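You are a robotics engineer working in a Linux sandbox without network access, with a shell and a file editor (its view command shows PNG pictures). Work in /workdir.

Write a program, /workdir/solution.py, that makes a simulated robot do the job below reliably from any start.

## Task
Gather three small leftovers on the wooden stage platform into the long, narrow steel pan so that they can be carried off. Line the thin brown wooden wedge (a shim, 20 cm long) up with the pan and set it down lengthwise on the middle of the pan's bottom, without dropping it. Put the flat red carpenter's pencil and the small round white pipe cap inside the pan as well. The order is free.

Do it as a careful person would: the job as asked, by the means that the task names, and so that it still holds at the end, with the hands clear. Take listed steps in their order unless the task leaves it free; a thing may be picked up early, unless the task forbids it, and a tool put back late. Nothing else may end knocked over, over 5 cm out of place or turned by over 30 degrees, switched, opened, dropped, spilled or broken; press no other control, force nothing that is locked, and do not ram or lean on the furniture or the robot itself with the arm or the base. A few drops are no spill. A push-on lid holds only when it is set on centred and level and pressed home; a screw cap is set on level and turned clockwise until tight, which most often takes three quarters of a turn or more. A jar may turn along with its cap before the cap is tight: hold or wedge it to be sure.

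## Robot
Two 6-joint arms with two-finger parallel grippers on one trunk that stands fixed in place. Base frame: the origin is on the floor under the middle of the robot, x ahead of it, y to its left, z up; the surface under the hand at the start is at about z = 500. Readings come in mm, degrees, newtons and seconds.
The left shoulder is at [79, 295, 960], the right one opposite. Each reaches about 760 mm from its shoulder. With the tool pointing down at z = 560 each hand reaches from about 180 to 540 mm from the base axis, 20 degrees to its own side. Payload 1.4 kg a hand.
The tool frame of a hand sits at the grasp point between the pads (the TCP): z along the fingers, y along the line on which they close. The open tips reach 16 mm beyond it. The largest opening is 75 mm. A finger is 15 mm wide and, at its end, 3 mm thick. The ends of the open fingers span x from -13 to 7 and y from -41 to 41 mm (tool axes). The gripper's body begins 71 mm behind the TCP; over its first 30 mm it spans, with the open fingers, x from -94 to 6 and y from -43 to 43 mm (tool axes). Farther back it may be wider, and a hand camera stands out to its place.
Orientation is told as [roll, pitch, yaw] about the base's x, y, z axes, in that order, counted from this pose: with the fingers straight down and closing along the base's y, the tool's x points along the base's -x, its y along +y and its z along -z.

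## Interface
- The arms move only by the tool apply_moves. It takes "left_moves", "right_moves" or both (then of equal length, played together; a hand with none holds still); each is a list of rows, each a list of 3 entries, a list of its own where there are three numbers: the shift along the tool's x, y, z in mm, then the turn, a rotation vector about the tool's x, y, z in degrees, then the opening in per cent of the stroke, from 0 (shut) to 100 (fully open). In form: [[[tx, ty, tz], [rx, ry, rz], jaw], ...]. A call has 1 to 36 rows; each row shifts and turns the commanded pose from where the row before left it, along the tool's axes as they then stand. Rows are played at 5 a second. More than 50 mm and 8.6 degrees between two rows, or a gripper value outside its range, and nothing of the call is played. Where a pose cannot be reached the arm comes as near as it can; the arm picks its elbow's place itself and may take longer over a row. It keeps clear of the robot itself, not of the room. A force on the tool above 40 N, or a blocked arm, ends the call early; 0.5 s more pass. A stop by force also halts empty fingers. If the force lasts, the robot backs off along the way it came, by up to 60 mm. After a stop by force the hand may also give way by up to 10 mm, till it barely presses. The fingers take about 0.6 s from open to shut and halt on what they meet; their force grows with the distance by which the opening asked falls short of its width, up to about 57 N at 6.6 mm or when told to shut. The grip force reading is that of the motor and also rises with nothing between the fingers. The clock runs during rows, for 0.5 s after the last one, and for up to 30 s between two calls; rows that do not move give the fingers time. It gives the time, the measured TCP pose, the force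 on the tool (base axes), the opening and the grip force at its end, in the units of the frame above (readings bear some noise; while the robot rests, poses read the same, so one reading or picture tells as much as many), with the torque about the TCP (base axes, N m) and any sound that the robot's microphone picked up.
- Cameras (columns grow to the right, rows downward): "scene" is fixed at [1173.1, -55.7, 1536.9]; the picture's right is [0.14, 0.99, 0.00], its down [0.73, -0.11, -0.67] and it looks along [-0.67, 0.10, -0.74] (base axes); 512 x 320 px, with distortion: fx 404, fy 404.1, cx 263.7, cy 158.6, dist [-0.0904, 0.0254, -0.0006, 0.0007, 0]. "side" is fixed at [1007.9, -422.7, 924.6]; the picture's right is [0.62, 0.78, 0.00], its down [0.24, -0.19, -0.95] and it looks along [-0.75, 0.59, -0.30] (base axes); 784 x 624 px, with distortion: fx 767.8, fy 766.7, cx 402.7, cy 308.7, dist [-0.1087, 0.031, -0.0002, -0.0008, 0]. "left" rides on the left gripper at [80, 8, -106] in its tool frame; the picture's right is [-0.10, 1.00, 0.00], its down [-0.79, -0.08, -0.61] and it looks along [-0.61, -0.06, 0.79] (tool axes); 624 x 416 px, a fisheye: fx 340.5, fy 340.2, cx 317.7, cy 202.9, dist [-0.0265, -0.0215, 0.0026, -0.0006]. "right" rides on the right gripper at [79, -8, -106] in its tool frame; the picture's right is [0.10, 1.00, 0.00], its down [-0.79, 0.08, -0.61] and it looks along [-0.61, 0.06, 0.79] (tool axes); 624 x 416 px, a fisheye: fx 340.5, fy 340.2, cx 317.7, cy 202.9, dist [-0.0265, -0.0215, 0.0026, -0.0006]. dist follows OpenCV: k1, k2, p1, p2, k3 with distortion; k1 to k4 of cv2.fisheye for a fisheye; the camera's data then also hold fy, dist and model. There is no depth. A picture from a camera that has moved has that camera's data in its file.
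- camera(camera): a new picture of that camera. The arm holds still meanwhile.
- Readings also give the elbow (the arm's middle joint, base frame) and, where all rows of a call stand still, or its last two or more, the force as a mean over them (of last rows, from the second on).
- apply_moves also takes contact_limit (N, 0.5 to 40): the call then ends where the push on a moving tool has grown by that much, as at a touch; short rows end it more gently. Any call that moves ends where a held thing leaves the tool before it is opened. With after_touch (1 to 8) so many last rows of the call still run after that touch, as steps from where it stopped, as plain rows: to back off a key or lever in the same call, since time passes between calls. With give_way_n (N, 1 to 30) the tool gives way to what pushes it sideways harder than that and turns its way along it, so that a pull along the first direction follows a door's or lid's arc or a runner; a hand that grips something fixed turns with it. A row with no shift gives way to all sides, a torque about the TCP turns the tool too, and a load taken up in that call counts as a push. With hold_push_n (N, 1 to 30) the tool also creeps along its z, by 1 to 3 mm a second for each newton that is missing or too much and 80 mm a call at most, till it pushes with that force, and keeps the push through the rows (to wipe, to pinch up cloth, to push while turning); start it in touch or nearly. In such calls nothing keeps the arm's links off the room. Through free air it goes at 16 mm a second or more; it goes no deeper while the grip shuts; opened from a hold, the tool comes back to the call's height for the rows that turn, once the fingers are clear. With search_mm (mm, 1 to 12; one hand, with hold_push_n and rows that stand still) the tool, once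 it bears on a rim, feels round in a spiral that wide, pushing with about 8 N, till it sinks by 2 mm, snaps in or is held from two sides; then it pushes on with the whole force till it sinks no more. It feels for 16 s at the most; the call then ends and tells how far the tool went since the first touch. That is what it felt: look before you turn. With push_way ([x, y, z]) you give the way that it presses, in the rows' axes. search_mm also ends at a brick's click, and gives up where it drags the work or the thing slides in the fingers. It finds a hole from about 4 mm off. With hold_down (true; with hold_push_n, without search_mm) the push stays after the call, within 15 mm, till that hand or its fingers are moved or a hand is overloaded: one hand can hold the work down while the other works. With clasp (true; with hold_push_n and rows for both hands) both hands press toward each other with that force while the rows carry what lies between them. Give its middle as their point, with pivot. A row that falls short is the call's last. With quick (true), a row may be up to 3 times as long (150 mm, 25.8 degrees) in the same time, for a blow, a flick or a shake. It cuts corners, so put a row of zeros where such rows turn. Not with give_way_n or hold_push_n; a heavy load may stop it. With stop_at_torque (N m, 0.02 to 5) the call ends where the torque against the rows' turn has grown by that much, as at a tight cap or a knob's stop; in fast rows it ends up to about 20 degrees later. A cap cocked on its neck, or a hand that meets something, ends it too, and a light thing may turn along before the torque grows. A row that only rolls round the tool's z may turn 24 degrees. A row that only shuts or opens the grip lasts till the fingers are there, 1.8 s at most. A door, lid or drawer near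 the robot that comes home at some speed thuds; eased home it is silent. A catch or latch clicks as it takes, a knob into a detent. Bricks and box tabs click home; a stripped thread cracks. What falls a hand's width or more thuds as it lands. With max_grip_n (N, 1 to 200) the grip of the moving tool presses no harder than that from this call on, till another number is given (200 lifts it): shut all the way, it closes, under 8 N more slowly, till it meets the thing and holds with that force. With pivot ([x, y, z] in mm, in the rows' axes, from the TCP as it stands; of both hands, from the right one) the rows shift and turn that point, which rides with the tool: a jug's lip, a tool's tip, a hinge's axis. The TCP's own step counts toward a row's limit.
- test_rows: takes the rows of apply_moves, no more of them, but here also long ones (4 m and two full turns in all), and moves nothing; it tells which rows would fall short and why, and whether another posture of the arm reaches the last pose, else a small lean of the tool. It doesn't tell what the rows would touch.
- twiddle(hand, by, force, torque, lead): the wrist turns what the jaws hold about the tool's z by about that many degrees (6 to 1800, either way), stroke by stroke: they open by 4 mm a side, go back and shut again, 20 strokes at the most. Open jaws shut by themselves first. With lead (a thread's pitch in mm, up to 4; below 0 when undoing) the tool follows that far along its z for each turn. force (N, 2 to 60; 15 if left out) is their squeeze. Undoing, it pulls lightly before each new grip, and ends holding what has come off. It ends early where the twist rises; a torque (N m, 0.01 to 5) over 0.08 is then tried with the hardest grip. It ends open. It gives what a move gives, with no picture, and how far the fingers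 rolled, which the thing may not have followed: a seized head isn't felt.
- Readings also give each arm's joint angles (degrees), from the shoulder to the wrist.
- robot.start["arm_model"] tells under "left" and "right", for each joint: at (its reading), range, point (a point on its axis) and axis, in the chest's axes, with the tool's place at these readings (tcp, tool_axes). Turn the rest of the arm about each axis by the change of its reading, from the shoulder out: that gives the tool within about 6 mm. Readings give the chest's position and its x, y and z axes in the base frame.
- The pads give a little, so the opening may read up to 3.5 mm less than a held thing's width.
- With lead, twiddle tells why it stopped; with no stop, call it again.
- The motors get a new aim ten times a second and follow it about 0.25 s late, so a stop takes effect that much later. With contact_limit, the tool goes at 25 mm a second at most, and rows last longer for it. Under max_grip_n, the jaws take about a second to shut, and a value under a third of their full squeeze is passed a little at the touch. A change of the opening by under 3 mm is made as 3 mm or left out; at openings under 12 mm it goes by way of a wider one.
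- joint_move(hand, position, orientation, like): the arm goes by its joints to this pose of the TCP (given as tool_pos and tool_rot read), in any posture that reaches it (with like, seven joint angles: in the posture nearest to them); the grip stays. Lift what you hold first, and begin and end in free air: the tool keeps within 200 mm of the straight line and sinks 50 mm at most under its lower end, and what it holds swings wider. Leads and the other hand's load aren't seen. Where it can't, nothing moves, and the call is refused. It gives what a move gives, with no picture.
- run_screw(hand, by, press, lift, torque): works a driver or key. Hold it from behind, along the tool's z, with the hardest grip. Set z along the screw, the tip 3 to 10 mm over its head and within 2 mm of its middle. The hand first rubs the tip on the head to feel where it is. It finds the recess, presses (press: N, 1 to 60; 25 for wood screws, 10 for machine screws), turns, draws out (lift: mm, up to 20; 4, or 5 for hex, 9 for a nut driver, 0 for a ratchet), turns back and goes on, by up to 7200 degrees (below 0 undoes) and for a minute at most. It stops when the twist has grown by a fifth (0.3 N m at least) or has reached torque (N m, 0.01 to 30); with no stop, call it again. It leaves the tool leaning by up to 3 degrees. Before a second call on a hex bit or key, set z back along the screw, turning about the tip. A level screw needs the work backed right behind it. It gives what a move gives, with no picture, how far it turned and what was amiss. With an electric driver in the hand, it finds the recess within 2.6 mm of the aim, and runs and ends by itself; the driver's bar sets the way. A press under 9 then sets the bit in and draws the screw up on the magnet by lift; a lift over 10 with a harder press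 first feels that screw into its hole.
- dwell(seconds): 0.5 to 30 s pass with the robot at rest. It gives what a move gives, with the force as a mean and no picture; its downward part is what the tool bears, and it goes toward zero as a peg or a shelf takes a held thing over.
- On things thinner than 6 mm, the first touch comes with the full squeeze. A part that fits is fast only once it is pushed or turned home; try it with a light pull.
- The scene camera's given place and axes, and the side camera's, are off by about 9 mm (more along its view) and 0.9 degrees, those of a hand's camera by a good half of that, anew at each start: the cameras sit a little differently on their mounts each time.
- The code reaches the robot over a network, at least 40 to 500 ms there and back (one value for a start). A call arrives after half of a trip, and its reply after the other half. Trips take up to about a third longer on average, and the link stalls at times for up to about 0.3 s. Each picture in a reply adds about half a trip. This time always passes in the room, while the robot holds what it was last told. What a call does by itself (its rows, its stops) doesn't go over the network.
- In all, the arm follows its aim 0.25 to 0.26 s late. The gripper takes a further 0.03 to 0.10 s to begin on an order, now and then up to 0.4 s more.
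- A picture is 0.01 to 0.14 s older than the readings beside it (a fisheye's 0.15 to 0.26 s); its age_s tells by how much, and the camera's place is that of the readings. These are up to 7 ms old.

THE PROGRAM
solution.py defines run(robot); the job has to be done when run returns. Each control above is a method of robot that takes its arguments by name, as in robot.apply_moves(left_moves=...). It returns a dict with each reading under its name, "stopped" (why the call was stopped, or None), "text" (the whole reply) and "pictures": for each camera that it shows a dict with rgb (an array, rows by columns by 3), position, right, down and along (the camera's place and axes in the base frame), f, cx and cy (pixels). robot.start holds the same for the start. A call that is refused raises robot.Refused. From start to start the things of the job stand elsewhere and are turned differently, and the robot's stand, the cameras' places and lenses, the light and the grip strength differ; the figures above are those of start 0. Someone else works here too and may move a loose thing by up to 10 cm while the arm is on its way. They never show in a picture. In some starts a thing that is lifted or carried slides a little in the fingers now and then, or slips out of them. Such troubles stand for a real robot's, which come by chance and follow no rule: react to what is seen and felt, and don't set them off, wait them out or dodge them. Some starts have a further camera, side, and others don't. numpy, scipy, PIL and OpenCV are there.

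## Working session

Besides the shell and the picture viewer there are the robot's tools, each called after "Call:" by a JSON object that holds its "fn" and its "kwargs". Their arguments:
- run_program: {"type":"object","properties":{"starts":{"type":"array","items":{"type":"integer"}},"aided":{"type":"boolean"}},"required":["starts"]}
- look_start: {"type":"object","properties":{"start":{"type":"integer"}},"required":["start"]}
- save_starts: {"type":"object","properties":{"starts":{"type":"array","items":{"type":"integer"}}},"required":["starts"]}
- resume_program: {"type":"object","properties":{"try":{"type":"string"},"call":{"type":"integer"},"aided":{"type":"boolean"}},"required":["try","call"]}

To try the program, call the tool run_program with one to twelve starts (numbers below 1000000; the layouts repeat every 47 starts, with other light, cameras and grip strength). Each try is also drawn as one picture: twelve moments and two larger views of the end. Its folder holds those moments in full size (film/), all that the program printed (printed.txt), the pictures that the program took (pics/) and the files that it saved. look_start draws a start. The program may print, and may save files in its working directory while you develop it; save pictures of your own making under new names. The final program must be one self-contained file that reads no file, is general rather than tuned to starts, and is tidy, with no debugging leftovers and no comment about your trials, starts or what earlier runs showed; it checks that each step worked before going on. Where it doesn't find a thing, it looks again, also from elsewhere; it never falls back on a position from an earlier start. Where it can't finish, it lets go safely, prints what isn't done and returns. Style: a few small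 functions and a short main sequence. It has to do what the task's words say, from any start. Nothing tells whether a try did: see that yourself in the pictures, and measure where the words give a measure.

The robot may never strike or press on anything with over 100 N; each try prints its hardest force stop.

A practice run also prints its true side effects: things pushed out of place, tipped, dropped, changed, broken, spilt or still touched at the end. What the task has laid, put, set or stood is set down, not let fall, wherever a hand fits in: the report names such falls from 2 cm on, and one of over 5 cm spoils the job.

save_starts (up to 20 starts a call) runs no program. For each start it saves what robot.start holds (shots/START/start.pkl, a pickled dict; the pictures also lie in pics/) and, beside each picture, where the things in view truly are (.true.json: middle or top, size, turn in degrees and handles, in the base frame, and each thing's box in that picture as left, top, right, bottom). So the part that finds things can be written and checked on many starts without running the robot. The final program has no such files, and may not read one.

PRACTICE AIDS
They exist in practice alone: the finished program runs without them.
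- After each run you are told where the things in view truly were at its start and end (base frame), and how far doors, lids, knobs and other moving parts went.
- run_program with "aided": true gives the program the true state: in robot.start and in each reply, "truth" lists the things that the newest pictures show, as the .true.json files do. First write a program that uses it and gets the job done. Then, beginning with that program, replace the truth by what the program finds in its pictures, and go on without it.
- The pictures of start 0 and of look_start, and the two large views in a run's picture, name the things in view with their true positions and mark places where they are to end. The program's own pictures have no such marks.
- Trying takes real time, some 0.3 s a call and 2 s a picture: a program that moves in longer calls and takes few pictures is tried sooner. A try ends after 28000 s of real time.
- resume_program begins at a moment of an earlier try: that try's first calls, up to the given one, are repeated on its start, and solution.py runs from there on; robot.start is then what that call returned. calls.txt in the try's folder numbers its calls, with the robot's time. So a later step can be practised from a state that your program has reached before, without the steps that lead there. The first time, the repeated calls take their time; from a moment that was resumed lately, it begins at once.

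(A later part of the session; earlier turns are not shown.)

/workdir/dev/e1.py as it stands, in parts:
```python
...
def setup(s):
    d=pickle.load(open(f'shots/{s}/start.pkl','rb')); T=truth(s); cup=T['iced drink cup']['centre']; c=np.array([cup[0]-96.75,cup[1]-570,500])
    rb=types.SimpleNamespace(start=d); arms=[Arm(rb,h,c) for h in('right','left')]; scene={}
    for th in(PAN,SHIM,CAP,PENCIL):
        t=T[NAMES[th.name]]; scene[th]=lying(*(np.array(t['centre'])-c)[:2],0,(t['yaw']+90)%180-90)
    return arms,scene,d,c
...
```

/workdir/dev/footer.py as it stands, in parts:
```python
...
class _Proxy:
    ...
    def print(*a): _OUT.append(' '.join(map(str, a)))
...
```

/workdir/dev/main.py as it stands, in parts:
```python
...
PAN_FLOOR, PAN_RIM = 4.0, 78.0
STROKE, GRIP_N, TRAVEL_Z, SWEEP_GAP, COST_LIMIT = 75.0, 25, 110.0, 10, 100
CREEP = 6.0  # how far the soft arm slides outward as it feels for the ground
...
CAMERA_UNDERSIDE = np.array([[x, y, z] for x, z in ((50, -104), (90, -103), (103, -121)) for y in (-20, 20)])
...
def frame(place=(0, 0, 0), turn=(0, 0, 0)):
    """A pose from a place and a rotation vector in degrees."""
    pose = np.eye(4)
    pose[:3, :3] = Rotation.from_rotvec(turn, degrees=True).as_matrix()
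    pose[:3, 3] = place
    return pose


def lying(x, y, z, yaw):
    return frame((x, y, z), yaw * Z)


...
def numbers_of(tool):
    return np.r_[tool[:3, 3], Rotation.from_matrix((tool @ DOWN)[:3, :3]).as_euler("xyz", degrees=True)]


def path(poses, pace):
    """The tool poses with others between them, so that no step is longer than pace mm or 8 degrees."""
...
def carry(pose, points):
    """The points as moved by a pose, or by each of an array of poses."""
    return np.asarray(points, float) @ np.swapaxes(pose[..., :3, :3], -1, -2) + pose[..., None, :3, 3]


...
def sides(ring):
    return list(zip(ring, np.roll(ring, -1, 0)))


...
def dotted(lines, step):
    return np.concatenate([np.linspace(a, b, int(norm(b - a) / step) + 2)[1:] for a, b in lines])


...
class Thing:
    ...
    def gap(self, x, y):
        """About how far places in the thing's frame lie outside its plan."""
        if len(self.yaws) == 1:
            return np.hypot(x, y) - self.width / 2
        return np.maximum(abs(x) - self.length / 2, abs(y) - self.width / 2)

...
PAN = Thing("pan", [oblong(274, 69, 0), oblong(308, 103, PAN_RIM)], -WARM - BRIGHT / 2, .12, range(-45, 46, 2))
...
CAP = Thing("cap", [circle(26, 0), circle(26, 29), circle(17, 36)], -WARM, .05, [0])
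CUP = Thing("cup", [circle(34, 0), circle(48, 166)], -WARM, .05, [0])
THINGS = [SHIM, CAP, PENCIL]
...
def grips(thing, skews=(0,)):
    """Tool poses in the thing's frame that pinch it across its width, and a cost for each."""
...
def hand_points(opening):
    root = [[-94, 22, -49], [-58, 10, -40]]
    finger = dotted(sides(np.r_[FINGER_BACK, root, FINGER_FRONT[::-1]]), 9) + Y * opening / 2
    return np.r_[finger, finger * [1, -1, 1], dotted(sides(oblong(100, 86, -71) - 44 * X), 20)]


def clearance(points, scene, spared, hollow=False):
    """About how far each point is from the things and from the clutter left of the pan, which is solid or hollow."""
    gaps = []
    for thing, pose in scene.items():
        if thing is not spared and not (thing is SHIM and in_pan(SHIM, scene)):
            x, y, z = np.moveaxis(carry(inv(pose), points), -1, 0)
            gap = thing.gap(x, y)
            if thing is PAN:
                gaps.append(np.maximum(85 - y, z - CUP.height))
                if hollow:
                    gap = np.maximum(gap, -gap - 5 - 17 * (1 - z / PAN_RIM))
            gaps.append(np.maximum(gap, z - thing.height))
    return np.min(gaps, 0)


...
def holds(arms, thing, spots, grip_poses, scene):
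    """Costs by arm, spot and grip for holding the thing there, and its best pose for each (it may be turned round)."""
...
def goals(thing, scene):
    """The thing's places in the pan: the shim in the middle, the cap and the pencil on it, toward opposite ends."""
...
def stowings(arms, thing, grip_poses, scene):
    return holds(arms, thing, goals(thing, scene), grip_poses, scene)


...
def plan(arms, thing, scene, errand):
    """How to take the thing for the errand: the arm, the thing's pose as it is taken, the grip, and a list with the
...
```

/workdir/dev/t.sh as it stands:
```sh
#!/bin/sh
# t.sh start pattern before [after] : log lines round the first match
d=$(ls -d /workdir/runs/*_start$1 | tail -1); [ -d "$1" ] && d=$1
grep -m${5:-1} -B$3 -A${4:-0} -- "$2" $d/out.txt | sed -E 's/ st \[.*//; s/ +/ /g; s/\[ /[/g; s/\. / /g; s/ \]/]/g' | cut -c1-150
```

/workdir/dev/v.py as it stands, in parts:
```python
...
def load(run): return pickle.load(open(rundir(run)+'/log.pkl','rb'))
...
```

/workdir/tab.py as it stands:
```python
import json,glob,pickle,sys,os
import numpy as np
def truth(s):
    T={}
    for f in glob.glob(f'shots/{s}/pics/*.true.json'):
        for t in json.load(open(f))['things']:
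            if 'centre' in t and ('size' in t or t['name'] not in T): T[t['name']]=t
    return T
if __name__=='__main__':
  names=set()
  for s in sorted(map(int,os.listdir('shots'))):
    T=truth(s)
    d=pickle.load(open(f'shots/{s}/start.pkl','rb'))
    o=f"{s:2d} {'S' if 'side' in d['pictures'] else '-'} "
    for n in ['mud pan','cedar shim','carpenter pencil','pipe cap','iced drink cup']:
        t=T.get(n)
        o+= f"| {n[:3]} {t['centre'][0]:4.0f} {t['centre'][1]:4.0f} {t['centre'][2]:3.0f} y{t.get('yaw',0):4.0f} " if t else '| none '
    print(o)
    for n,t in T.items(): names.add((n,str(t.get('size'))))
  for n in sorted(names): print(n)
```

Call:
{"fn": "run_program", "kwargs": {"starts": [59,60,61,62,63,64,65,66,67,68,69,70]}}

```text
start 59: the program ran to its end; ended at 187 s after 106 calls; force stops 0; side effects: none; picture: runs/026_start59/film.png
truly, at the start (base frame, mm): cedar shim middle [440.0, 40.0, 504.0], turned 180.0 degrees; mud pan top [453.0, 163.0, 504.0], turned 170.0 degrees; carpenter pencil middle [409.0, -70.0, 504.0], turned -67.0 degrees; mud pan middle [453.0, 163.0, 539.0], turned 170.0 degrees; pipe cap middle [550.0, -73.0, 518.0], turned -140.0 degrees; drink cup lid middle [400.0, 350.0, 663.0], turned 160.0 degrees; iced drink cup middle [400.0, 350.0, 580.0], turned 160.0 degrees
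truly, at the end (base frame, mm): cedar shim middle [450.0, 162.0, 508.0], turned 169.0 degrees; mud pan top [453.0, 163.0, 504.0], turned 170.0 degrees; carpenter pencil middle [500.0, 155.0, 511.0], turned -10.0 degrees; mud pan middle [453.0, 163.0, 539.0], turned 170.0 degrees; pipe cap middle [367.0, 175.0, 530.0], turned -60.0 degrees; drink cup lid middle [400.0, 350.0, 663.0], turned 160.0 degrees; iced drink cup middle [400.0, 350.0, 580.0], turned 160.0 degrees; nail box middle [410.0, 550.0, 535.0], turned -163.0 degrees

start 60: the program ran to its end; ended at 277 s after 139 calls; force stops 0; side effects: none; picture: runs/026_start60/film.png
truly, at the start (base frame, mm): cedar shim middle [421.0, 18.0, 504.0], turned -176.0 degrees; mud pan top [414.0, 168.0, 504.0], turned 19.0 degrees; carpenter pencil middle [408.0, -124.0, 504.0], turned 145.0 degrees; mud pan middle [414.0, 168.0, 539.0], turned 19.0 degrees; pipe cap middle [531.0, -99.0, 518.0], turned -54.0 degrees; drink cup lid middle [400.0, 350.0, 663.0], turned 160.0 degrees; iced drink cup middle [400.0, 350.0, 580.0], turned 160.0 degrees
truly, at the end (base frame, mm): cedar shim middle [411.0, 169.0, 508.0], turned -163.0 degrees; mud pan top [413.0, 169.0, 504.0], turned 19.0 degrees; carpenter pencil middle [456.0, 186.0, 512.0], turned 18.0 degrees; mud pan middle [413.0, 169.0, 539.0], turned 19.0 degrees; pipe cap middle [328.0, 140.0, 531.0], turned 45.0 degrees; drink cup lid middle [400.0, 350.0, 663.0], turned 160.0 degrees; iced drink cup middle [400.0, 350.0, 580.0], turned 160.0 degrees; nail box middle [410.0, 550.0, 535.0], turned -163.0 degrees

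start 61: the program ran to its end; ended at 203 s after 106 calls; force stops 0; side effects: none; picture: runs/026_start61/film.png
truly, at the start (base frame, mm): cedar shim middle [333.0, 59.0, 504.0], turned -48.0 degrees; mud pan top [430.0, 230.0, 504.0], turned 180.0 degrees; carpenter pencil middle [357.0, -110.0, 504.0], turned -37.0 degrees; mud pan middle [430.0, 230.0, 539.0], turned 180.0 degrees; pipe cap middle [475.0, 81.0, 518.0], turned 123.0 degrees; drink cup lid middle [350.0, 400.0, 663.0], turned 160.0 degrees; iced drink cup middle [350.0, 400.0, 580.0], turned 160.0 degrees; baseboard offcut middle [630.0, 250.0, 506.0], turned 177.0 degrees
truly, at the end (base frame, mm): cedar shim middle [428.0, 230.0, 508.0], turned -1.0 degrees; mud pan top [430.0, 231.0, 504.0], turned 180.0 degrees; carpenter pencil middle [407.0, 231.0, 513.0], turned -1.0 degrees; mud pan middle [430.0, 231.0, 539.0], turned 180.0 degrees; pipe cap middle [518.0, 229.0, 531.0], turned -149.0 degrees; drink cup lid middle [350.0, 400.0, 663.0], turned 160.0 degrees; iced drink cup middle [350.0, 400.0, 580.0], turned 160.0 degrees; nail box middle [360.0, 600.0, 535.0], turned -163.0 degrees

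start 62: the program ran to its end; ended at 364 s after 171 calls; force stops 0; side effects: none; picture: runs/026_start62/film.png
truly, at the start (base frame, mm): cedar shim middle [356.0, 22.0, 504.0], turned -13.0 degrees; mud pan top [349.0, 139.0, 504.0], turned -178.0 degrees; carpenter pencil middle [459.0, -210.0, 504.0], turned 42.0 degrees; mud pan middle [349.0, 139.0, 539.0], turned -178.0 degrees; pipe cap middle [534.0, -75.0, 518.0], turned 115.0 degrees; drink cup lid middle [350.0, 300.0, 663.0], turned 160.0 degrees; iced drink cup middle [350.0, 300.0, 580.0], turned 160.0 degrees; baseboard offcut middle [630.0, 150.0, 506.0], turned 177.0 degrees
truly, at the end (base frame, mm): cedar shim middle [348.0, 139.0, 508.0], turned 1.0 degrees; mud pan top [349.0, 139.0, 504.0], turned -178.0 degrees; carpenter pencil middle [300.0, 137.0, 512.0], turned -179.0 degrees; mud pan middle [349.0, 139.0, 539.0], turned -178.0 degrees; pipe cap middle [434.0, 145.0, 531.0], turned 22.0 degrees; drink cup lid middle [350.0, 300.0, 663.0], turned 160.0 degrees; iced drink cup middle [350.0, 300.0, 580.0], turned 160.0 degrees; nail box middle [360.0, 500.0, 535.0], turned -163.0 degrees
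truly, parts that move: battery lamp battery latch turns from 0 (shut) to 50 (open) degrees: 0 at the start, 0 to 0 on the way, 0 at the end

start 63: the program ran to its end; ended at 495 s after 224 calls; force stops 0; side effects: none; picture: runs/026_start63/film.png
truly, at the start (base frame, mm): cedar shim middle [497.0, 23.0, 504.0], turned 3.0 degrees; mud pan top [420.0, 119.0, 504.0], turned 180.0 degrees; carpenter pencil middle [367.0, -187.0, 504.0], turned -30.0 degrees; mud pan middle [420.0, 119.0, 539.0], turned 180.0 degrees; pipe cap middle [654.0, -14.0, 518.0], turned 109.0 degrees; drink cup lid middle [400.0, 300.0, 663.0], turned 160.0 degrees; iced drink cup middle [400.0, 300.0, 580.0], turned 160.0 degrees; baseboard offcut middle [680.0, 150.0, 506.0], turned 177.0 degrees
truly, at the end (base frame, mm): cedar shim middle [460.0, 195.0, 508.0], turned -2.0 degrees; mud pan top [454.0, 195.0, 504.0], turned 179.0 degrees; carpenter pencil middle [484.0, 197.0, 514.0], turned 179.0 degrees; mud pan middle [454.0, 195.0, 539.0], turned 179.0 degrees; pipe cap middle [369.0, 199.0, 524.0], turned 178.0 degrees; drink cup lid middle [400.0, 300.0, 663.0], turned 160.0 degrees; iced drink cup middle [400.0, 300.0, 580.0], turned 160.0 degrees; nail box middle [410.0, 500.0, 535.0], turned -163.0 degrees
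truly, parts that move: battery lamp battery latch turns from 0 (shut) to 50 (open) degrees: 0 at the start, 0 to 0 on the way, 0 at the end
set_down: the pan is not where it was

start 64: the program ran to its end; ended at 392 s after 221 calls; force stops 0; side effects: none; picture: runs/026_start64/film.png
truly, at the start (base frame, mm): cedar shim middle [488.0, 2.0, 504.0], turned -14.0 degrees; mud pan top [502.0, 146.0, 504.0], turned -4.0 degrees; carpenter pencil middle [443.0, -153.0, 504.0], turned -57.0 degrees; mud pan middle [502.0, 146.0, 539.0], turned -4.0 degrees; pipe cap middle [543.0, -136.0, 518.0], turned -26.0 degrees; drink cup lid middle [450.0, 300.0, 663.0], turned 160.0 degrees; iced drink cup middle [450.0, 300.0, 580.0], turned 160.0 degrees; nail box middle [460.0, 500.0, 535.0], turned -163.0 degrees
truly, at the end (base frame, mm): cedar shim middle [506.0, 144.0, 508.0], turned -4.0 degrees; mud pan top [502.0, 146.0, 504.0], turned -4.0 degrees; carpenter pencil middle [552.0, 142.0, 515.0], turned -4.0 degrees; mud pan middle [502.0, 146.0, 539.0], turned -4.0 degrees; pipe cap middle [415.0, 153.0, 524.0], turned 35.0 degrees; drink cup lid middle [450.0, 300.0, 663.0], turned 160.0 degrees; iced drink cup middle [450.0, 300.0, 580.0], turned 160.0 degrees; nail box middle [460.0, 500.0, 535.0], turned -163.0 degrees
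bring: the shim is not where it was

start 65: the program ran to its end; ended at 316 s after 171 calls; force stops 0; side effects: none; picture: runs/026_start65/film.png
truly, at the start (base frame, mm): cedar shim middle [441.0, 117.0, 504.0], turned 22.0 degrees; mud pan top [514.0, 254.0, 504.0], turned -178.0 degrees; carpenter pencil middle [599.0, -71.0, 504.0], turned 114.0 degrees; mud pan middle [514.0, 254.0, 539.0], turned -178.0 degrees; pipe cap middle [503.0, -34.0, 518.0], turned -161.0 degrees; drink cup lid middle [450.0, 400.0, 663.0], turned 160.0 degrees; iced drink cup middle [450.0, 400.0, 580.0], turned 160.0 degrees
truly, at the end (base frame, mm): cedar shim middle [507.0, 256.0, 508.0], turned 1.0 degrees; mud pan top [514.0, 254.0, 504.0], turned -178.0 degrees; carpenter pencil middle [546.0, 257.0, 515.0], turned -179.0 degrees; mud pan middle [514.0, 254.0, 539.0], turned -178.0 degrees; pipe cap middle [428.0, 255.0, 525.0], turned -13.0 degrees; drink cup lid middle [450.0, 400.0, 663.0], turned 160.0 degrees; iced drink cup middle [450.0, 400.0, 580.0], turned 160.0 degrees; nail box middle [460.0, 600.0, 535.0], turned -163.0 degrees

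start 66: the program ran to its end; ended at 384 s after 171 calls; force stops 0; side effects: none; picture: runs/026_start66/film.png
truly, at the start (base frame, mm): cedar shim middle [419.0, 18.0, 504.0], turned 175.0 degrees; mud pan top [480.0, 130.0, 504.0], turned 180.0 degrees; carpenter pencil middle [400.0, -130.0, 504.0], turned -5.0 degrees; mud pan middle [480.0, 130.0, 539.0], turned 180.0 degrees; pipe cap middle [636.0, -36.0, 518.0], turned -175.0 degrees; drink cup lid middle [400.0, 300.0, 663.0], turned 160.0 degrees; iced drink cup middle [400.0, 300.0, 580.0], turned 160.0 degrees; nail box middle [410.0, 500.0, 535.0], turned -163.0 degrees; lumber offcut middle [750.0, -180.0, 519.0], turned 163.0 degrees; baseboard offcut middle [680.0, 150.0, 506.0], turned 177.0 degrees
truly, at the end (base frame, mm): cedar shim middle [477.0, 131.0, 508.0], turned 180.0 degrees; mud pan top [480.0, 130.0, 504.0], turned -180.0 degrees; carpenter pencil middle [511.0, 129.0, 512.0], turned 180.0 degrees; mud pan middle [480.0, 130.0, 539.0], turned -180.0 degrees; pipe cap middle [390.0, 130.0, 531.0], turned -64.0 degrees; drink cup lid middle [400.0, 300.0, 663.0], turned 160.0 degrees; iced drink cup middle [400.0, 300.0, 580.0], turned 160.0 degrees; nail box middle [410.0, 500.0, 535.0], turned -163.0 degrees
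truly, parts that move: battery lamp battery latch turns from 0 (shut) to 50 (open) degrees: 0 at the start, 0 to 0 on the way, 0 at the end

start 67: the program ran to its end; ended at 372 s after 200 calls; force stops 0; side effects: none; picture: runs/026_start67/film.png
truly, at the start (base frame, mm): cedar shim middle [455.0, -2.0, 504.0], turned -24.0 degrees; mud pan top [450.0, 148.0, 504.0], turned -172.0 degrees; carpenter pencil middle [411.0, -166.0, 504.0], turned -173.0 degrees; mud pan middle [450.0, 148.0, 539.0], turned -172.0 degrees; pipe cap middle [547.0, -199.0, 518.0], turned -81.0 degrees; drink cup lid middle [400.0, 300.0, 663.0], turned 160.0 degrees; iced drink cup middle [400.0, 300.0, 580.0], turned 160.0 degrees; baseboard offcut middle [680.0, 150.0, 506.0], turned 177.0 degrees
truly, at the end (base frame, mm): cedar shim middle [494.0, 201.0, 508.0], turned 7.0 degrees; mud pan top [493.0, 202.0, 504.0], turned -172.0 degrees; carpenter pencil middle [540.0, 208.0, 515.0], turned 7.0 degrees; mud pan middle [493.0, 202.0, 539.0], turned -172.0 degrees; pipe cap middle [403.0, 190.0, 524.0], turned 124.0 degrees; drink cup lid middle [401.0, 309.0, 663.0], turned 164.0 degrees; iced drink cup middle [401.0, 309.0, 580.0], turned 160.0 degrees; nail box middle [410.0, 500.0, 535.0], turned -163.0 degrees
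set_down: the pan is not where it was
set_down: the hand is held up

start 68: the program ran to its end; ended at 284 s after 138 calls; force stops 0; side effects: none; picture: runs/026_start68/film.png
truly, at the start (base frame, mm): cedar shim middle [441.0, 30.0, 504.0], turned 13.0 degrees; mud pan top [515.0, 235.0, 504.0], turned 3.0 degrees; carpenter pencil middle [449.0, -115.0, 504.0], turned -50.0 degrees; mud pan middle [515.0, 235.0, 539.0], turned 3.0 degrees; pipe cap middle [629.0, 15.0, 518.0], turned 6.0 degrees; drink cup lid middle [450.0, 400.0, 663.0], turned 160.0 degrees; iced drink cup middle [450.0, 400.0, 580.0], turned 160.0 degrees
truly, at the end (base frame, mm): cedar shim middle [506.0, 235.0, 508.0], turned 3.0 degrees; mud pan top [515.0, 235.0, 504.0], turned 3.0 degrees; carpenter pencil middle [568.0, 239.0, 515.0], turned 3.0 degrees; mud pan middle [515.0, 235.0, 539.0], turned 3.0 degrees; pipe cap middle [430.0, 235.0, 525.0], turned 24.0 degrees; drink cup lid middle [450.0, 400.0, 663.0], turned 160.0 degrees; iced drink cup middle [450.0, 400.0, 580.0], turned 160.0 degrees; nail box middle [460.0, 600.0, 535.0], turned -163.0 degrees

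start 69: the program ran to its end; ended at 495 s after 263 calls; force stops 0; side effects: none; picture: runs/026_start69/film.png
truly, at the start (base frame, mm): cedar shim middle [454.0, 40.0, 504.0], turned -129.0 degrees; mud pan top [476.0, 220.0, 504.0], turned 179.0 degrees; carpenter pencil middle [477.0, -160.0, 504.0], turned 167.0 degrees; mud pan middle [476.0, 220.0, 539.0], turned 179.0 degrees; pipe cap middle [667.0, -14.0, 518.0], turned 87.0 degrees; drink cup lid middle [450.0, 350.0, 663.0], turned 160.0 degrees; iced drink cup middle [450.0, 350.0, 580.0], turned 160.0 degrees
truly, at the end (base frame, mm): cedar shim middle [472.0, 221.0, 508.0], turned -1.0 degrees; mud pan top [476.0, 219.0, 504.0], turned 179.0 degrees; carpenter pencil middle [524.0, 220.0, 515.0], turned -1.0 degrees; mud pan middle [476.0, 219.0, 539.0], turned 179.0 degrees; pipe cap middle [391.0, 225.0, 525.0], turned -141.0 degrees; drink cup lid middle [450.0, 350.0, 663.0], turned 160.0 degrees; iced drink cup middle [450.0, 350.0, 580.0], turned 160.0 degrees; nail box middle [460.0, 550.0, 535.0], turned -163.0 degrees
bring: the pencil is not where it was

start 70: the program ran to its end; ended at 349 s after 188 calls; force stops 0; side effects: none; picture: runs/026_start70/film.png
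truly, at the start (base frame, mm): cedar shim middle [422.0, 95.0, 504.0], turned -31.0 degrees; mud pan top [450.0, 252.0, 504.0], turned 6.0 degrees; carpenter pencil middle [461.0, -97.0, 504.0], turned 100.0 degrees; mud pan middle [450.0, 252.0, 539.0], turned 6.0 degrees; pipe cap middle [644.0, 61.0, 518.0], turned 83.0 degrees; drink cup lid middle [450.0, 400.0, 663.0], turned 160.0 degrees; iced drink cup middle [450.0, 400.0, 580.0], turned 160.0 degrees
truly, at the end (base frame, mm): cedar shim middle [447.0, 254.0, 508.0], turned 4.0 degrees; mud pan top [450.0, 253.0, 504.0], turned 5.0 degrees; carpenter pencil middle [401.0, 249.0, 512.0], turned -174.0 degrees; mud pan middle [450.0, 253.0, 539.0], turned 5.0 degrees; pipe cap middle [526.0, 262.0, 530.0], turned -160.0 degrees; drink cup lid middle [450.0, 400.0, 663.0], turned 160.0 degrees; iced drink cup middle [450.0, 400.0, 580.0], turned 160.0 degrees
bring: the shim has been moved
```

View /workdir/runs/026_start67/film.png

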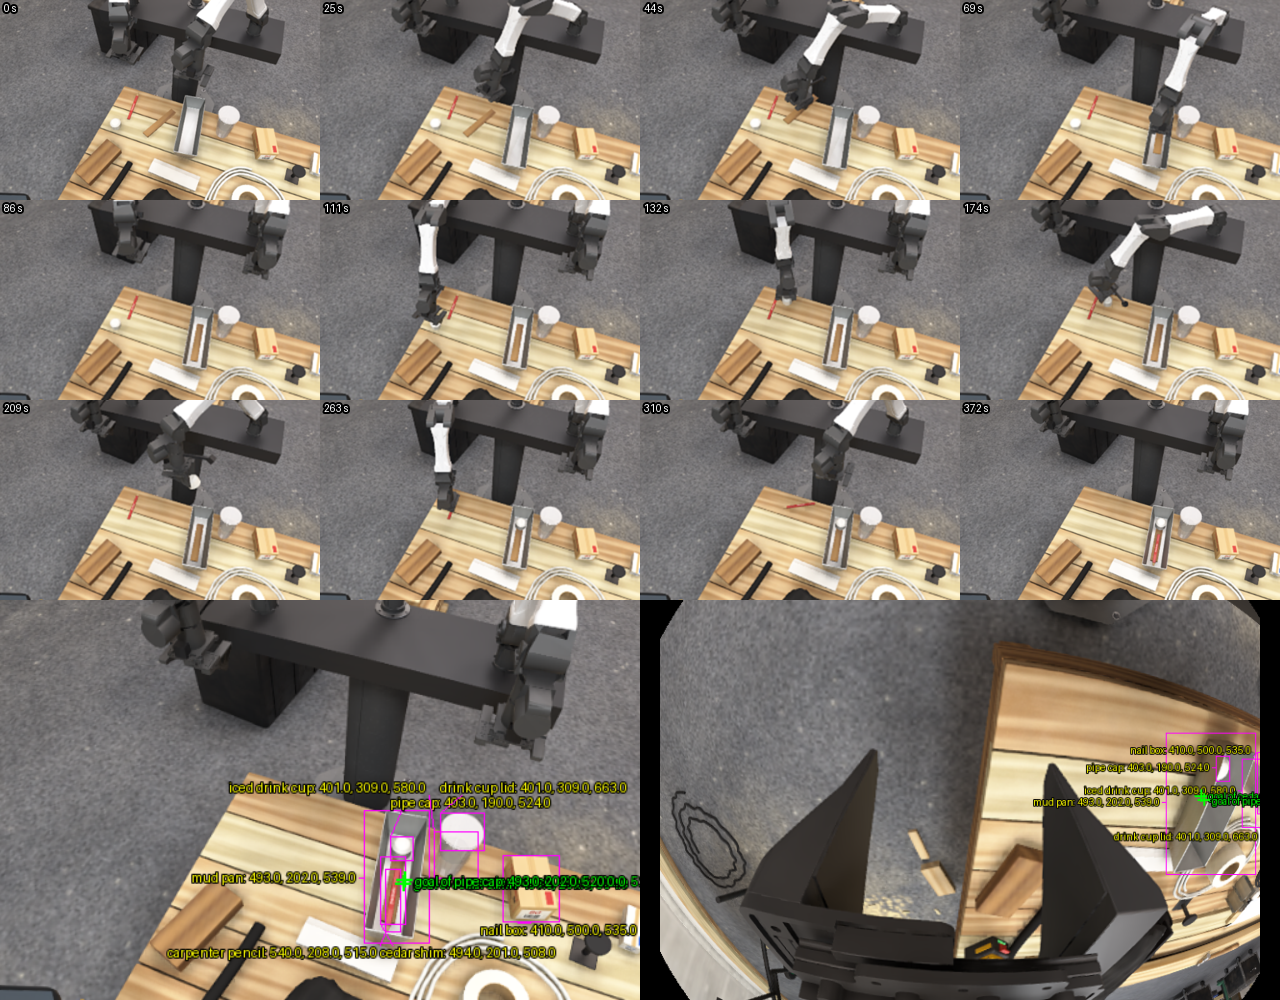

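```bash
cd /workdir; ls runs/026_start67 runs/026_start67/film; ls runs/026_start67/pics | grep png | tr '\n' ' '; echo; sed -n 1,110p runs/026_start67/calls.txt | cut -c1-110 | awk 'NR<3 || /camera/' | head -40
```

```text
runs/026_start67:
calls.txt
film
film.png
pics
printed.txt
solution.py

runs/026_start67/film:
00_0s.png
01_25s.png
02_44s.png
03_69s.png
04_86s.png
05_111s.png
06_132s.png
07_174s.png
08_209s.png
09_263s.png
10_310s.png
11_372s.png
000_left.png 000_right.png 000_scene.png 000_side.png 005_right.png 009_left.png 011_left.png 016_left.png 022_left.png 032_left.png 036_right.png 040_left.png 042_left.png 046_left.png 062_right.png 066_left.png 068_left.png 073_right.png 079_right.png 087_right.png 102_right.png 106_left.png 108_left.png 112_left.png 117_left.png 126_left.png 137_right.png 141_left.png 143_left.png 146_left.png 159_right.png 162_left.png 164_left.png 168_right.png 174_right.png 183_right.png 196_right.png 199_left.png 202_left.png 205_left.png 211_left.png 219_left.png 231_right.png 235_left.png 237_left.png 
1 1.9 s apply_moves
2 4.0 s apply_moves
4 6.0 s camera
7 11.9 s camera
9 16.0 s camera
12 25.0 s camera
17 31.2 s camera
25 46.0 s camera
28 51.0 s camera
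31 56.9 s camera
33 60.7 s camera
36 66.8 s camera
48 86.4 s camera
51 92.3 s camera
53 96.1 s camera
56 104.9 s camera
61 111.6 s camera
68 123.4 s camera
80 143.7 s camera
83 149.6 s camera
85 153.5 s camera
88 164.2 s camera
93 171.0 s camera
100 186.4 s camera
110 203.3 s camera
```

```bash
cd /workdir; cp dev/main.py dev/main_v5.py; cat dev/e9.py; cat dev/e1.py | head -40; sh dev/t.sh 54 'held up' 12 6; cat dev/v.py
```

```text
"""moved pan: is there a plan?"""
import sys; sys.path[:0]=['dev','.']
from e1 import *
def job(a):
    s,k=a; arms,scene,d,c=setup(s); rg=np.random.default_rng(s*10+k); scene[CUP]=lying(96.75,570,0,0)
    for _ in range(200):
        an=rg.uniform(0,6.283); P=frame(rg.uniform(50,100)*np.array([np.cos(an),np.sin(an),0]))@scene[PAN]
        pts=carry(P,dotted(sides(PAN.rings[1]),10))*[1,1,0]
        if clearance(pts,scene,PAN).min()>0 and P[0,3]>70 and pts[:,0].max()<370: break
    else: return None
    scene[PAN]=P; o=f'{s} {P[:2,3]} base {P[:2,3]+c[:2]}'; bad=0
    for th in THINGS:
        for j in range(3):
            way=plan(arms,th,scene,stowings)
            if not way:
                G,gc=grips(th); m=(stowings(arms,th,G,scene)[0]+gc).min(); o+=f' {th.name} none({m:.0f})'; bad+=m>70; scene[th]=goals(th,scene)[0]; break
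            arm,pose,grip,spot=way; C,Q=holds([arm],th,spot or goals(th,scene),grip[None],scene); scene[th]=Q[0,C.argmin(),0]
            if not spot: o+=f' {th.name} c{C.min():.0f}'; bad+=C.min()>50; break
    return bad,o
if __name__=='__main__':
    with Pool(2) as p: R=[r for r in p.map(job,[(s,k) for s in range(47) for k in range(2)]) if r]
    print(len(R),sum(r[0]>0 for r in R)); print('\n'.join(r[1] for r in R if r[0]))
import sys,pickle,time,types; sys.path[:0]=['dev','.']
from main import *; import main
from tab import truth
from multiprocessing import Pool
np.set_printoptions(precision=1,suppress=True,linewidth=200)
NAMES={'pan':'mud pan','shim':'cedar shim','pencil':'carpenter pencil','cap':'pipe cap'}
def setup(s):
    d=pickle.load(open(f'shots/{s}/start.pkl','rb')); T=truth(s); cup=T['iced drink cup']['centre']; c=np.array([cup[0]-96.75,cup[1]-570,500])
    rb=types.SimpleNamespace(start=d); arms=[Arm(rb,h,c) for h in('right','left')]; scene={}
    for th in(PAN,SHIM,CAP,PENCIL):
        t=T[NAMES[th.name]]; scene[th]=lying(*(np.array(t['centre'])-c)[:2],0,(t['yaw']+90)%180-90)
    return arms,scene,d,c
def one(s):
    arms,scene,d,c=setup(s); o=f'{s:2d} p{scene[PAN][0,3]:.0f}'; t=time.time()
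    for goal in(SHIM,CAP,PENCIL):
        o+=f' | {goal.name[:3]}'
        for k in range(5):
            th=goal; way=plan(arms,th,scene,stowings)
            if not way and th is CAP: th=PENCIL; way=plan(arms,th,scene,sweeps); o+=' pen:'
            if not way:
                G,gc=grips(th,(-40,-25,25,40)); C,P=holds(arms,th,[scene[th]],G,scene); i=np.unravel_index((C+gc).argmin(),C.shape)
                o+=f' FAR skew {"RL"[i[0]]} c{C[i]:.0f} {numbers_of(P[i]@G[i[2]])}'
                if C[i]>100: break
                scene[th]=frame(-60*X)@scene[th]; continue
            arm,pose,grip,spot=way
            c0=holds([arm],th,[pose],grip[None],scene)[0].min(); n=numbers_of(pose@grip); g0=clearance(carry(pose@grip,hand_points(th.width+8)),scene,th,in_pan(th,scene)).min()
            if th is not goal and not spot:
                C,P,S=sweeps(arms,th,grip[None],scene); i=arms.index(arm); w=C[i].argmin(); o+=f' SWEEP {scene[CAP][:2,3]}+{S[w,:2,3]} c{C[i].min():.0f} from {numbers_of(P[i,w,0]@grip)}'; scene[CAP]=S[w]@scene[CAP]; spot=free_spots(th,scene)
            C,P=holds([arm],th,spot or goals(th,scene),grip[None],scene); scene[th]=P[0,C.argmin(),0]; g1=clearance(carry(scene[th]@grip,hand_points(th.width+8)),scene,th,in_pan(th,scene)).min()
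            o+=f' {arm.side[0].upper()}(t{-n[4]:.0f} u{(grip@frame(8*Z))[0,3]:.0f} y{n[5]:.0f}>{numbers_of(scene[th]@grip)[5]:.0f} c{c0:.0f},{C.min():.0f}'+(f' G{g0:.0f},{g1:.0f}' if min(g0,g1)<4 else '')+')'
            if not spot: break
    return o+f' {time.time()-t:.0f}'
if __name__=='__main__':
    with Pool(2) as p: print('\n'.join(p.map(one,list(map(int,sys.argv[1:])) or range(47))))
 [136] jaw 0 -> 51.0 24.3N at [51 155.4 30 -0 -25.4 -59.9] F [-4.9, 4.1, 4.3]
 [137] to [51 155.4 155 -0 -25.4 -59.9] miss [-4.2 7.1 -14.7 -0.1 1.3 0.1] F [2.4, -2.3, -2.6]
 [138] to [61.4 474.2 158.3 0 -25 69.5] miss [-3 -4.8 0.2 0.1 0.6 -0.3] F [2.9, -1.6, -3.4]
[139] look left at [60.7 468.2 159.6 -0.4 -24.1 69.6]
 [139] held cap true-est [-8 -4.2 0.6] 0.0 {'tilt': 2, 'foot_top_z': [630.0, 668.0]}
 [139] follow pan d [-1.2 4.3] -0.0 sc 0.74 err [0.6 -8.7] -0.5 tz 39
 [140] to [60.2 478.5 123.3 0 -25 69.5] miss [2.7 -0.6 7.3 -0.5 0.3 0.6] F [-2.5, -0.3, 1.7]
 [141] to [60.2 478.5 109.3 0 -25 69.5] miss [3.4 -0.9 0.8 -0.3 -0.1 0.2] F [-0.8, 0.0, 1.9]
 [142] to [60.2 478.5 91.3 0 -25 69.5] miss [1 -0.7 -0.2 -0.3 -0.1 0.1] F [-1.1, 1.0, 1.9]
 [143] to [60.2 478.5 75.3 0 -25 69.5] miss [-0.2 0.4 -0.2 0.5 -0.1 -0.2] F [-3.1, 0.4, 3.1]
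 [144] to [60.2 478.5 61.3 0 -25 69.5] miss [6.8 1.1 7.7 -0.4 -1.4 0.2] F [-0.6, -0.5, 5.8]
 [145] to [60.2 478.5 43.3 0 -25 69.5] miss [20.4 1.9 21 -1.8 -5.3 0.3] F [-5.5, -2.4, 19.4]
set_down: the hand is held up
 [146] to [80.6 480.4 155 -1.8 -30.3 69.8] miss [-20.4 4.2 -36.3 2.5 6.1 -0.7] F [2.5, -1.6, -3.9]
 [147] to [-64.1 610.4 350.4 0 0 0] miss [-0.6 1.1 -1.1 -0.6 0.5 -0] F [-0.3, -1.7, -2.7]
 [148] to [45 130 340 0 8 0.] miss [-1.7 -1.5 4 0.1 -0.9 0.4] F [-6.1, -2.6, -0.6]
[149] look right at [43.6 127.1 344.4 -0.1 7.1 0.4]
 [150] to [-82.9 -72.8 349.6 0 0 0] miss [-0.4 2.1 -1.8 -0 1 -0.3] F [2.3, 0.8, -0.5]
 [151] to [120 390 340 0 12 -90.] miss [2 1.6 8.5 1 -1 0.8] F [-6.5, 4.2, -0.1]
"""v.py run ncols scale [call numbers...] : logged looks with overlays -> /tmp/m.png"""
import sys,pickle,glob,os; sys.path[:0]=['dev','.']
from main import *; import main
TH={t.name:t for t in(PAN,SHIM,PENCIL,CAP,CUP)}
def rundir(a): return a if os.path.isdir(a) else sorted(glob.glob(f'runs/*_start{a}'))[-1]
def load(run): return pickle.load(open(rundir(run)+'/log.pkl','rb'))
def view_of(L,hide=True):
    pic=dict(L['pic']); pic['rgb']=cv2.imdecode(pic['rgb'],1); v=View(pic); v.rgb=pic['rgb']; v.pose=L['pose']
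    if hide:
        side='left' if 'side' not in L else L['side']
        if L['load']:
            seen=inv(L['load'][1]@L['mount']); v.hide(carry(seen,silhouette(TH[L['load'][0]].corners,inv(seen)[:3,3])))
        v.hide_hand(L['mount'],L['reading'][side+'_opening'])
    return v
def looks(run):
    st,c,LOG=load(run); out={}
    for e in LOG:
        if e[0]=='look': out[e[1]]=dict(e[3],side=e[2],finds=[])
        if e[0]=='find' and e[1] in out: out[e[1]]['finds'].append(e[2:])
    return out
def dots(o,v,P,col):
    for u in v.pixels(carry(inv(v.pose),P)):
        if u[0]>0: cv2.circle(o,tuple(np.int32(u*8)),7,col,-1,cv2.LINE_AA,3)
def draw(L,n):
    v=view_of(L); o=v.rgb.copy(); m=np.uint8(np.isnan(v.log[...,0])); cv2.drawContours(o,cv2.findContours(m,0,1)[0],-1,(255,0,255),1)
    dots(o,v,PLATFORM[::2,0],(0,0,255))
    for name,a,P,sc,T in L['finds']: dots(o,v,carry(P,TH[name].outline(carry(inv(P),v.pose[None,:3,3])[0])[:,0]),(0,255,0))
    cv2.putText(o,str(n)+' '+' '.join(f'{f[0]} {f[3]:.2f}' for f in L['finds']),(4,408),0,.55,(255,255,0),1,cv2.LINE_AA); return o
def sheet(ims,nc,sc):
    ims=[cv2.resize(i,None,fx=sc,fy=sc,interpolation=cv2.INTER_AREA) for i in ims]; ims+=[0*ims[0]]*(-len(ims)%nc)
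    cv2.imwrite('/tmp/m.png',np.vstack([np.hstack(ims[i:i+nc]) for i in range(0,len(ims),nc)])[...,::-1])
if __name__=='__main__':
    os.system('rm -f /tmp/m.png'); a=sys.argv[1:]; ims=[]
    if ':' in a[2]:
        for x in a[2:]:
            r,ns=x.split(':'); K=looks(r); ims+=[draw(K[n],f'{r[-6:]}/{n}') for n in (map(int,ns.split(',')) if ns else K)]
        sheet(ims,int(a[0]),float(a[1]))
```

```bash
cd /workdir; python - <<'EOF'
import glob,re,pickle,numpy as np
# all tries in which the pan ended >2cm from where it began
for d in sorted(glob.glob('runs/02[0-5]_*')):
    try: st,c,log=pickle.load(open(d+'/log.pkl','rb'))
    except Exception as e: continue
    P=[l[3]['truth'] for l in log if l[0]=='look']
    pans=[t['pan'] for t in P if t['pan'] is not None]; cups=[t['cup'] for t in P if t['cup'] is not None]
    if not pans: continue
    m=pans[-1][:2,3]-pans[0][:2,3]; cm=cups[-1][:2,3]-cups[0][:2,3]
    rel=(np.linalg.inv(pans[-1])@cups[0])[:2,3]
    if np.linalg.norm(m)>15 or np.linalg.norm(cm)>1: print(d,'pan',pans[0][:2,3].round(),'moved',m.round(),'cup in pan frame',rel.round(),'cup moved',cm.round())
EOF
```

```text
Traceback (most recent call last):
  File "<stdin>", line 7, in <module>
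KeyError: 'cup'
```

```bash
cd /workdir; python - <<'EOF'
import glob,re,pickle,numpy as np
for d in sorted(glob.glob('runs/01[5-9]_*')+glob.glob('runs/02[0-5]_*')):
    try: st,c,log=pickle.load(open(d+'/log.pkl','rb'))
    except Exception as e: continue
    P=[l[3]['truth'] for l in log if l[0]=='look']
    pans=[t['pan'] for t in P if t['pan'] is not None]
    if not pans: continue
    m=pans[-1][:2,3]-pans[0][:2,3]
    rel=(pans[-1][:2,3]-[96.75,570])
    if np.linalg.norm(m)>15: print(d,'pan',pans[0][:2,3].round(),'moved',m.round(),'from cup',rel.round())
print(len(glob.glob('runs/01[5-9]_*')+glob.glob('runs/02[0-5]_*')))
EOF
cat > dev/e12.py <<'EOF'
"""pan moved toward the cup: what clearance does the plan leave to the cup?"""
import sys; sys.path[:0]=['dev','.']
from e1 import *
def cupgap(tool,th,scene):
    pts=carry(tool,np.r_[hand_points(th.width+8),CAMERA_UNDERSIDE]); x,y,z=(pts-scene[CUP][:3,3]).T
    return np.maximum(np.hypot(x,y)-48,z-166).min()
def job(a):
    s,k=a; arms,scene,d,c=setup(s); rg=np.random.default_rng(s*10+k); scene[CUP]=lying(96.75,570,0,0)
    if k:
      for _ in range(300):
        an=rg.uniform(.6,2.5); P=frame(rg.uniform(60,100)*np.array([np.cos(an),np.sin(an),0]))@scene[PAN]
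        pts=carry(P,dotted(sides(PAN.rings[1]),10))*[1,1,0]
        if np.hypot(*(pts[:,:2]-[96.75,570]).T).min()>46 and P[0,3]>70 and pts[:,0].max()<370: break
      else: return None
      scene[PAN]=P
    P=scene[PAN]; o=f'{s} cup {(inv(P)@scene[CUP])[:2,3]} base {P[:2,3]+c[:2]}'; worst=99; none=0
    for th in THINGS:
        for j in range(3):
            way=plan(arms,th,scene,stowings)
            if not way:
                G,gc=grips(th); m=(stowings(arms,th,G,scene)[0]+gc).min(); o+=f' | {th.name} none({m:.0f})'; none+=m>70; scene[th]=goals(th,scene)[0]; break
            arm,pose,grip,spot=way; C,Q=holds([arm],th,spot or goals(th,scene),grip[None],scene); scene[th]=Q[0,C.argmin(),0]
            if not spot:
                T=scene[th]@grip; g=cupgap(T,th,scene); worst=min(worst,g); n=numbers_of(T)
                o+=f' | {th.name[:3]} {arm.side[0]} c{C.min():.0f} g{g:.0f}'+(f' x{(inv(P)@scene[th])[0,3]:.0f} t{-n[4]:.0f} y{n[5]:.0f}' if th is CAP else ''); break
    return worst,none,o,k
if __name__=='__main__':
    with Pool(2) as p: R=[r for r in p.map(job,[(s,k) for s in range(47) for k in range(2)]) if r]
    for k in(0,1):
        Q=[r for r in R if r[3]==k]; print('moved' if k else 'unmoved',len(Q),'gap<5',sum(r[0]<5 for r in Q),'gap<12',sum(r[0]<12 for r in Q),'gap<20',sum(r[0]<20 for r in Q),'none',sum(r[1]>0 for r in Q))
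    print('\n'.join(r[2] for r in R if r[0]<12 or r[1]))
EOF
time OMP_NUM_THREADS=1 OPENBLAS_NUM_THREADS=1 python dev/e12.py
```

```text
runs/015_start16 pan [117. 389.] moved [-6. 22.] from cup [  14. -159.]
runs/018_start37 pan [130. 387.] moved [-65.  18.] from cup [ -32. -165.]
runs/022_start16 pan [117. 389.] moved [42. 80.] from cup [  62. -101.]
runs/023_start19 pan [177. 400.] moved [-31.  63.] from cup [  49. -107.]
runs/023_start9 pan [108. 396.] moved [ 71. -25.] from cup [  82. -199.]
runs/024_start11 pan [177. 400.] moved [-5. 55.] from cup [  75. -115.]
runs/025_start54 pan [177. 400.] moved [-28.  69.] from cup [  52. -101.]
82
unmoved 47 gap<5 0 gap<12 0 gap<20 0 none 0
moved 46 gap<5 4 gap<12 22 gap<20 35 none 0
0 cup [-108.4   98.5] base [508.4 251.5] | shi l c20 g27 | cap l c19 g4 x-88 t25 y90 | pen l c0 g31
2 cup [-7.7 97.6] base [419.6 254.1] | shi l c16 g7 | cap l c1 g12 x88 t20 y87 | pen l c2 g7
4 cup [-91.9 111.5] base [521.2 224.3] | shi l c17 g45 | cap l c1 g12 x-88 t25 y80 | pen l c0 g43
5 cup [ 20.5 124.5] base [325.2 276.3] | shi l c16 g33 | cap l c1 g10 x88 t20 y88 | pen l c0 g34
6 cup [ -6.  100.5] base [402.5 299.3] | shi l c20 g10 | cap l c0 g10 x88 t25 y88 | pen l c0 g10
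7 cup [-118.1   98.4] base [568.1 201.6] | shi l c18 g32 | cap l c36 g4 x-88 t-0 y0 | pen l c0 g31
8 cup [-90.  102.3] base [540.  247.7] | shi l c17 g26 | cap l c8 g8 x-88 t25 y90 | pen l c0 g34
9 cup [-33.3 100.6] base [356.1 244.2] | shi l c17 g10 | cap l c2 g36 x88 t30 y75 | pen l c0 g10
11 cup [-49.8 113.1] base [499.8 236.9] | shi l c18 g24 | cap l c3 g9 x-88 t20 y80 | pen l c0 g42
13 cup [ 27.1 113.5] base [411.3 233.9] | shi l c17 g22 | cap l c18 g2 x88 t25 y89 | pen l c2 g32
17 cup [-14.4 101.5] base [457.3 197.8] | shi l c20 g10 | cap l c14 g7 x-88 t20 y66 | pen l c0 g17
20 cup [28.5 99.1] base [385.6 197.9] | shi l c18 g8 | cap l c32 g1 x88 t20 y68 | pen l c1 g8
21 cup [-106.4   98.6] base [561.4 307.1] | shi l c18 g30 | cap l c5 g9 x-88 t30 y93 | pen l c0 g25
23 cup [-34.8 106.1] base [495.7 298.1] | shi l c16 g17 | cap l c7 g8 x-88 t25 y86 | pen l c0 g28
24 cup [-118.9  106.8] base [518.9 243.2] | shi l c17 g39 | cap l c8 g9 x-88 t20 y90 | pen l c0 g39
27 cup [-67.9 101.1] base [517.9 248.9] | shi l c17 g14 | cap l c9 g9 x-88 t25 y80 | pen l c0 g34
32 cup [  6.8 116.2] base [349.3 233.6] | shi l c16 g25 | cap l c2 g10 x88 t20 y83 | pen l c0 g25
36 cup [-70.8 113.8] base [464.8 232.6] | shi l c16 g40 | cap l c3 g11 x-88 t20 y77 | pen l c0 g46
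37 cup [-53.9 116. ] base [493.6 229.8] | shi l c22 g25 | cap l c2 g11 x-88 t20 y75 | pen l c0 g47
43 cup [-88.6 123.2] base [472.9 167. ] | shi l c16 g56 | cap l c4 g12 x-88 t20 y73 | pen l c0 g55
44 cup [-84.8 104.7] base [484.8 295.3] | shi l c16 g39 | cap l c4 g10 x-88 t25 y90 | pen l c0 g37
45 cup [-93.9 103.8] base [493.9 196.2] | shi l c16 g37 | cap l c15 g5 x-88 t25 y80 | pen l c0 g36
real	1m17.253s
user	2m3.642s
sys	0m22.971s
```

```bash
cd /workdir; python - <<'EOF'
p='dev/main.py'; s=open(p).read()
a='''            gap = thing.gap(x, y)
            if thing is PAN:'''
b='''            gap = thing.gap(x, y) - CUP_BERTH * (thing is CUP)
            if thing is PAN:'''
assert s.count(a)==1; s=s.replace(a,b)
a='STROKE, GRIP_N, TRAVEL_Z, SWEEP_GAP, COST_LIMIT = 75.0, 25, 110.0, 10, 100'
b='STROKE, GRIP_N, TRAVEL_Z, SWEEP_GAP, CUP_BERTH, COST_LIMIT = 75.0, 25, 110.0, 10, 8, 100'
assert s.count(a)==1; s=s.replace(a,b)
open(p,'w').write(s)
EOF
sed -i 's/if r\[0\]<12 or r\[1\]/if r[0]<15 or r[1]/' dev/e12.py; time OMP_NUM_THREADS=1 OPENBLAS_NUM_THREADS=1 python dev/e12.py
```

```text
unmoved 47 gap<5 0 gap<12 0 gap<20 0 none 0
moved 46 gap<5 0 gap<12 9 gap<20 34 none 0
0 cup [-108.4   98.5] base [508.4 251.5] | shi l c20 g27 | cap l c38 g9 x-88 t25 y90 | pen l c0 g31
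2 cup [-7.7 97.6] base [419.6 254.1] | shi l c16 g14 | cap l c5 g14 x88 t25 y87 | pen l c8 g12
6 cup [ -6.  100.5] base [402.5 299.3] | shi l c20 g10 | cap l c3 g16 x88 t30 y88 | pen l c7 g14
7 cup [-118.1   98.4] base [568.1 201.6] | shi l c18 g32 | cap l c50 g9 x-88 t-0 y-10 | pen l c0 g31
8 cup [-90.  102.3] base [540.  247.7] | shi l c17 g26 | cap l c14 g13 x-88 t25 y90 | pen l c0 g34
9 cup [-33.3 100.6] base [356.1 244.2] | shi l c17 g10 | cap l c2 g36 x88 t30 y75 | pen l c0 g18
11 cup [-49.8 113.1] base [499.8 236.9] | shi l c18 g24 | cap l c4 g14 x-88 t20 y80 | pen l c0 g42
13 cup [ 27.1 113.5] base [411.3 233.9] | shi l c17 g22 | cap l c32 g9 x88 t20 y79 | pen l c2 g32
14 cup [-97.1 100.3] base [447.1 299.7] | shi l c16 g33 | cap l c0 g89 x88 t20 y90 | pen l c6 g13
17 cup [-14.4 101.5] base [457.3 197.8] | shi l c20 g10 | cap l c16 g14 x-88 t25 y66 | pen l c0 g20
20 cup [28.5 99.1] base [385.6 197.9] | shi l c25 g8 | cap l c36 g23 x88 t-0 y8 | pen l c23 g9
21 cup [-106.4   98.6] base [561.4 307.1] | shi l c18 g30 | cap l c12 g13 x-88 t30 y93 | pen l c0 g25
23 cup [-34.8 106.1] base [495.7 298.1] | shi l c16 g17 | cap l c10 g12 x-88 t25 y86 | pen l c0 g28
24 cup [-118.9  106.8] base [518.9 243.2] | shi l c17 g39 | cap l c26 g9 x-88 t20 y90 | pen l c0 g39
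27 cup [-67.9 101.1] base [517.9 248.9] | shi l c17 g14 | cap l c16 g13 x-88 t30 y80 | pen l c0 g34
31 cup [  2.6 104.1] base [324.  299.1] | shi l c16 g13 | cap l c4 g17 x88 t30 y77 | pen l c7 g14
32 cup [  6.8 116.2] base [349.3 233.6] | shi l c16 g25 | cap l c6 g14 x88 t25 y83 | pen l c0 g25
44 cup [-84.8 104.7] base [484.8 295.3] | shi l c16 g39 | cap l c9 g15 x-88 t30 y90 | pen l c0 g37
45 cup [-93.9 103.8] base [493.9 196.2] | shi l c16 g37 | cap l c42 g9 x-88 t25 y80 | pen l c0 g36
real	1m18.155s
user	2m5.717s
sys	0m23.232s
```

```bash
cd /workdir; cp dev/main.py solution.py; diff dev/main_v5.py solution.py; python -c "import solution"
```

```text
19c19
< STROKE, GRIP_N, TRAVEL_Z, SWEEP_GAP, COST_LIMIT = 75.0, 25, 110.0, 10, 100
---
> STROKE, GRIP_N, TRAVEL_Z, SWEEP_GAP, CUP_BERTH, COST_LIMIT = 75.0, 25, 110.0, 10, 8, 100
522c522
<             gap = thing.gap(x, y)
---
>             gap = thing.gap(x, y) - CUP_BERTH * (thing is CUP)
```

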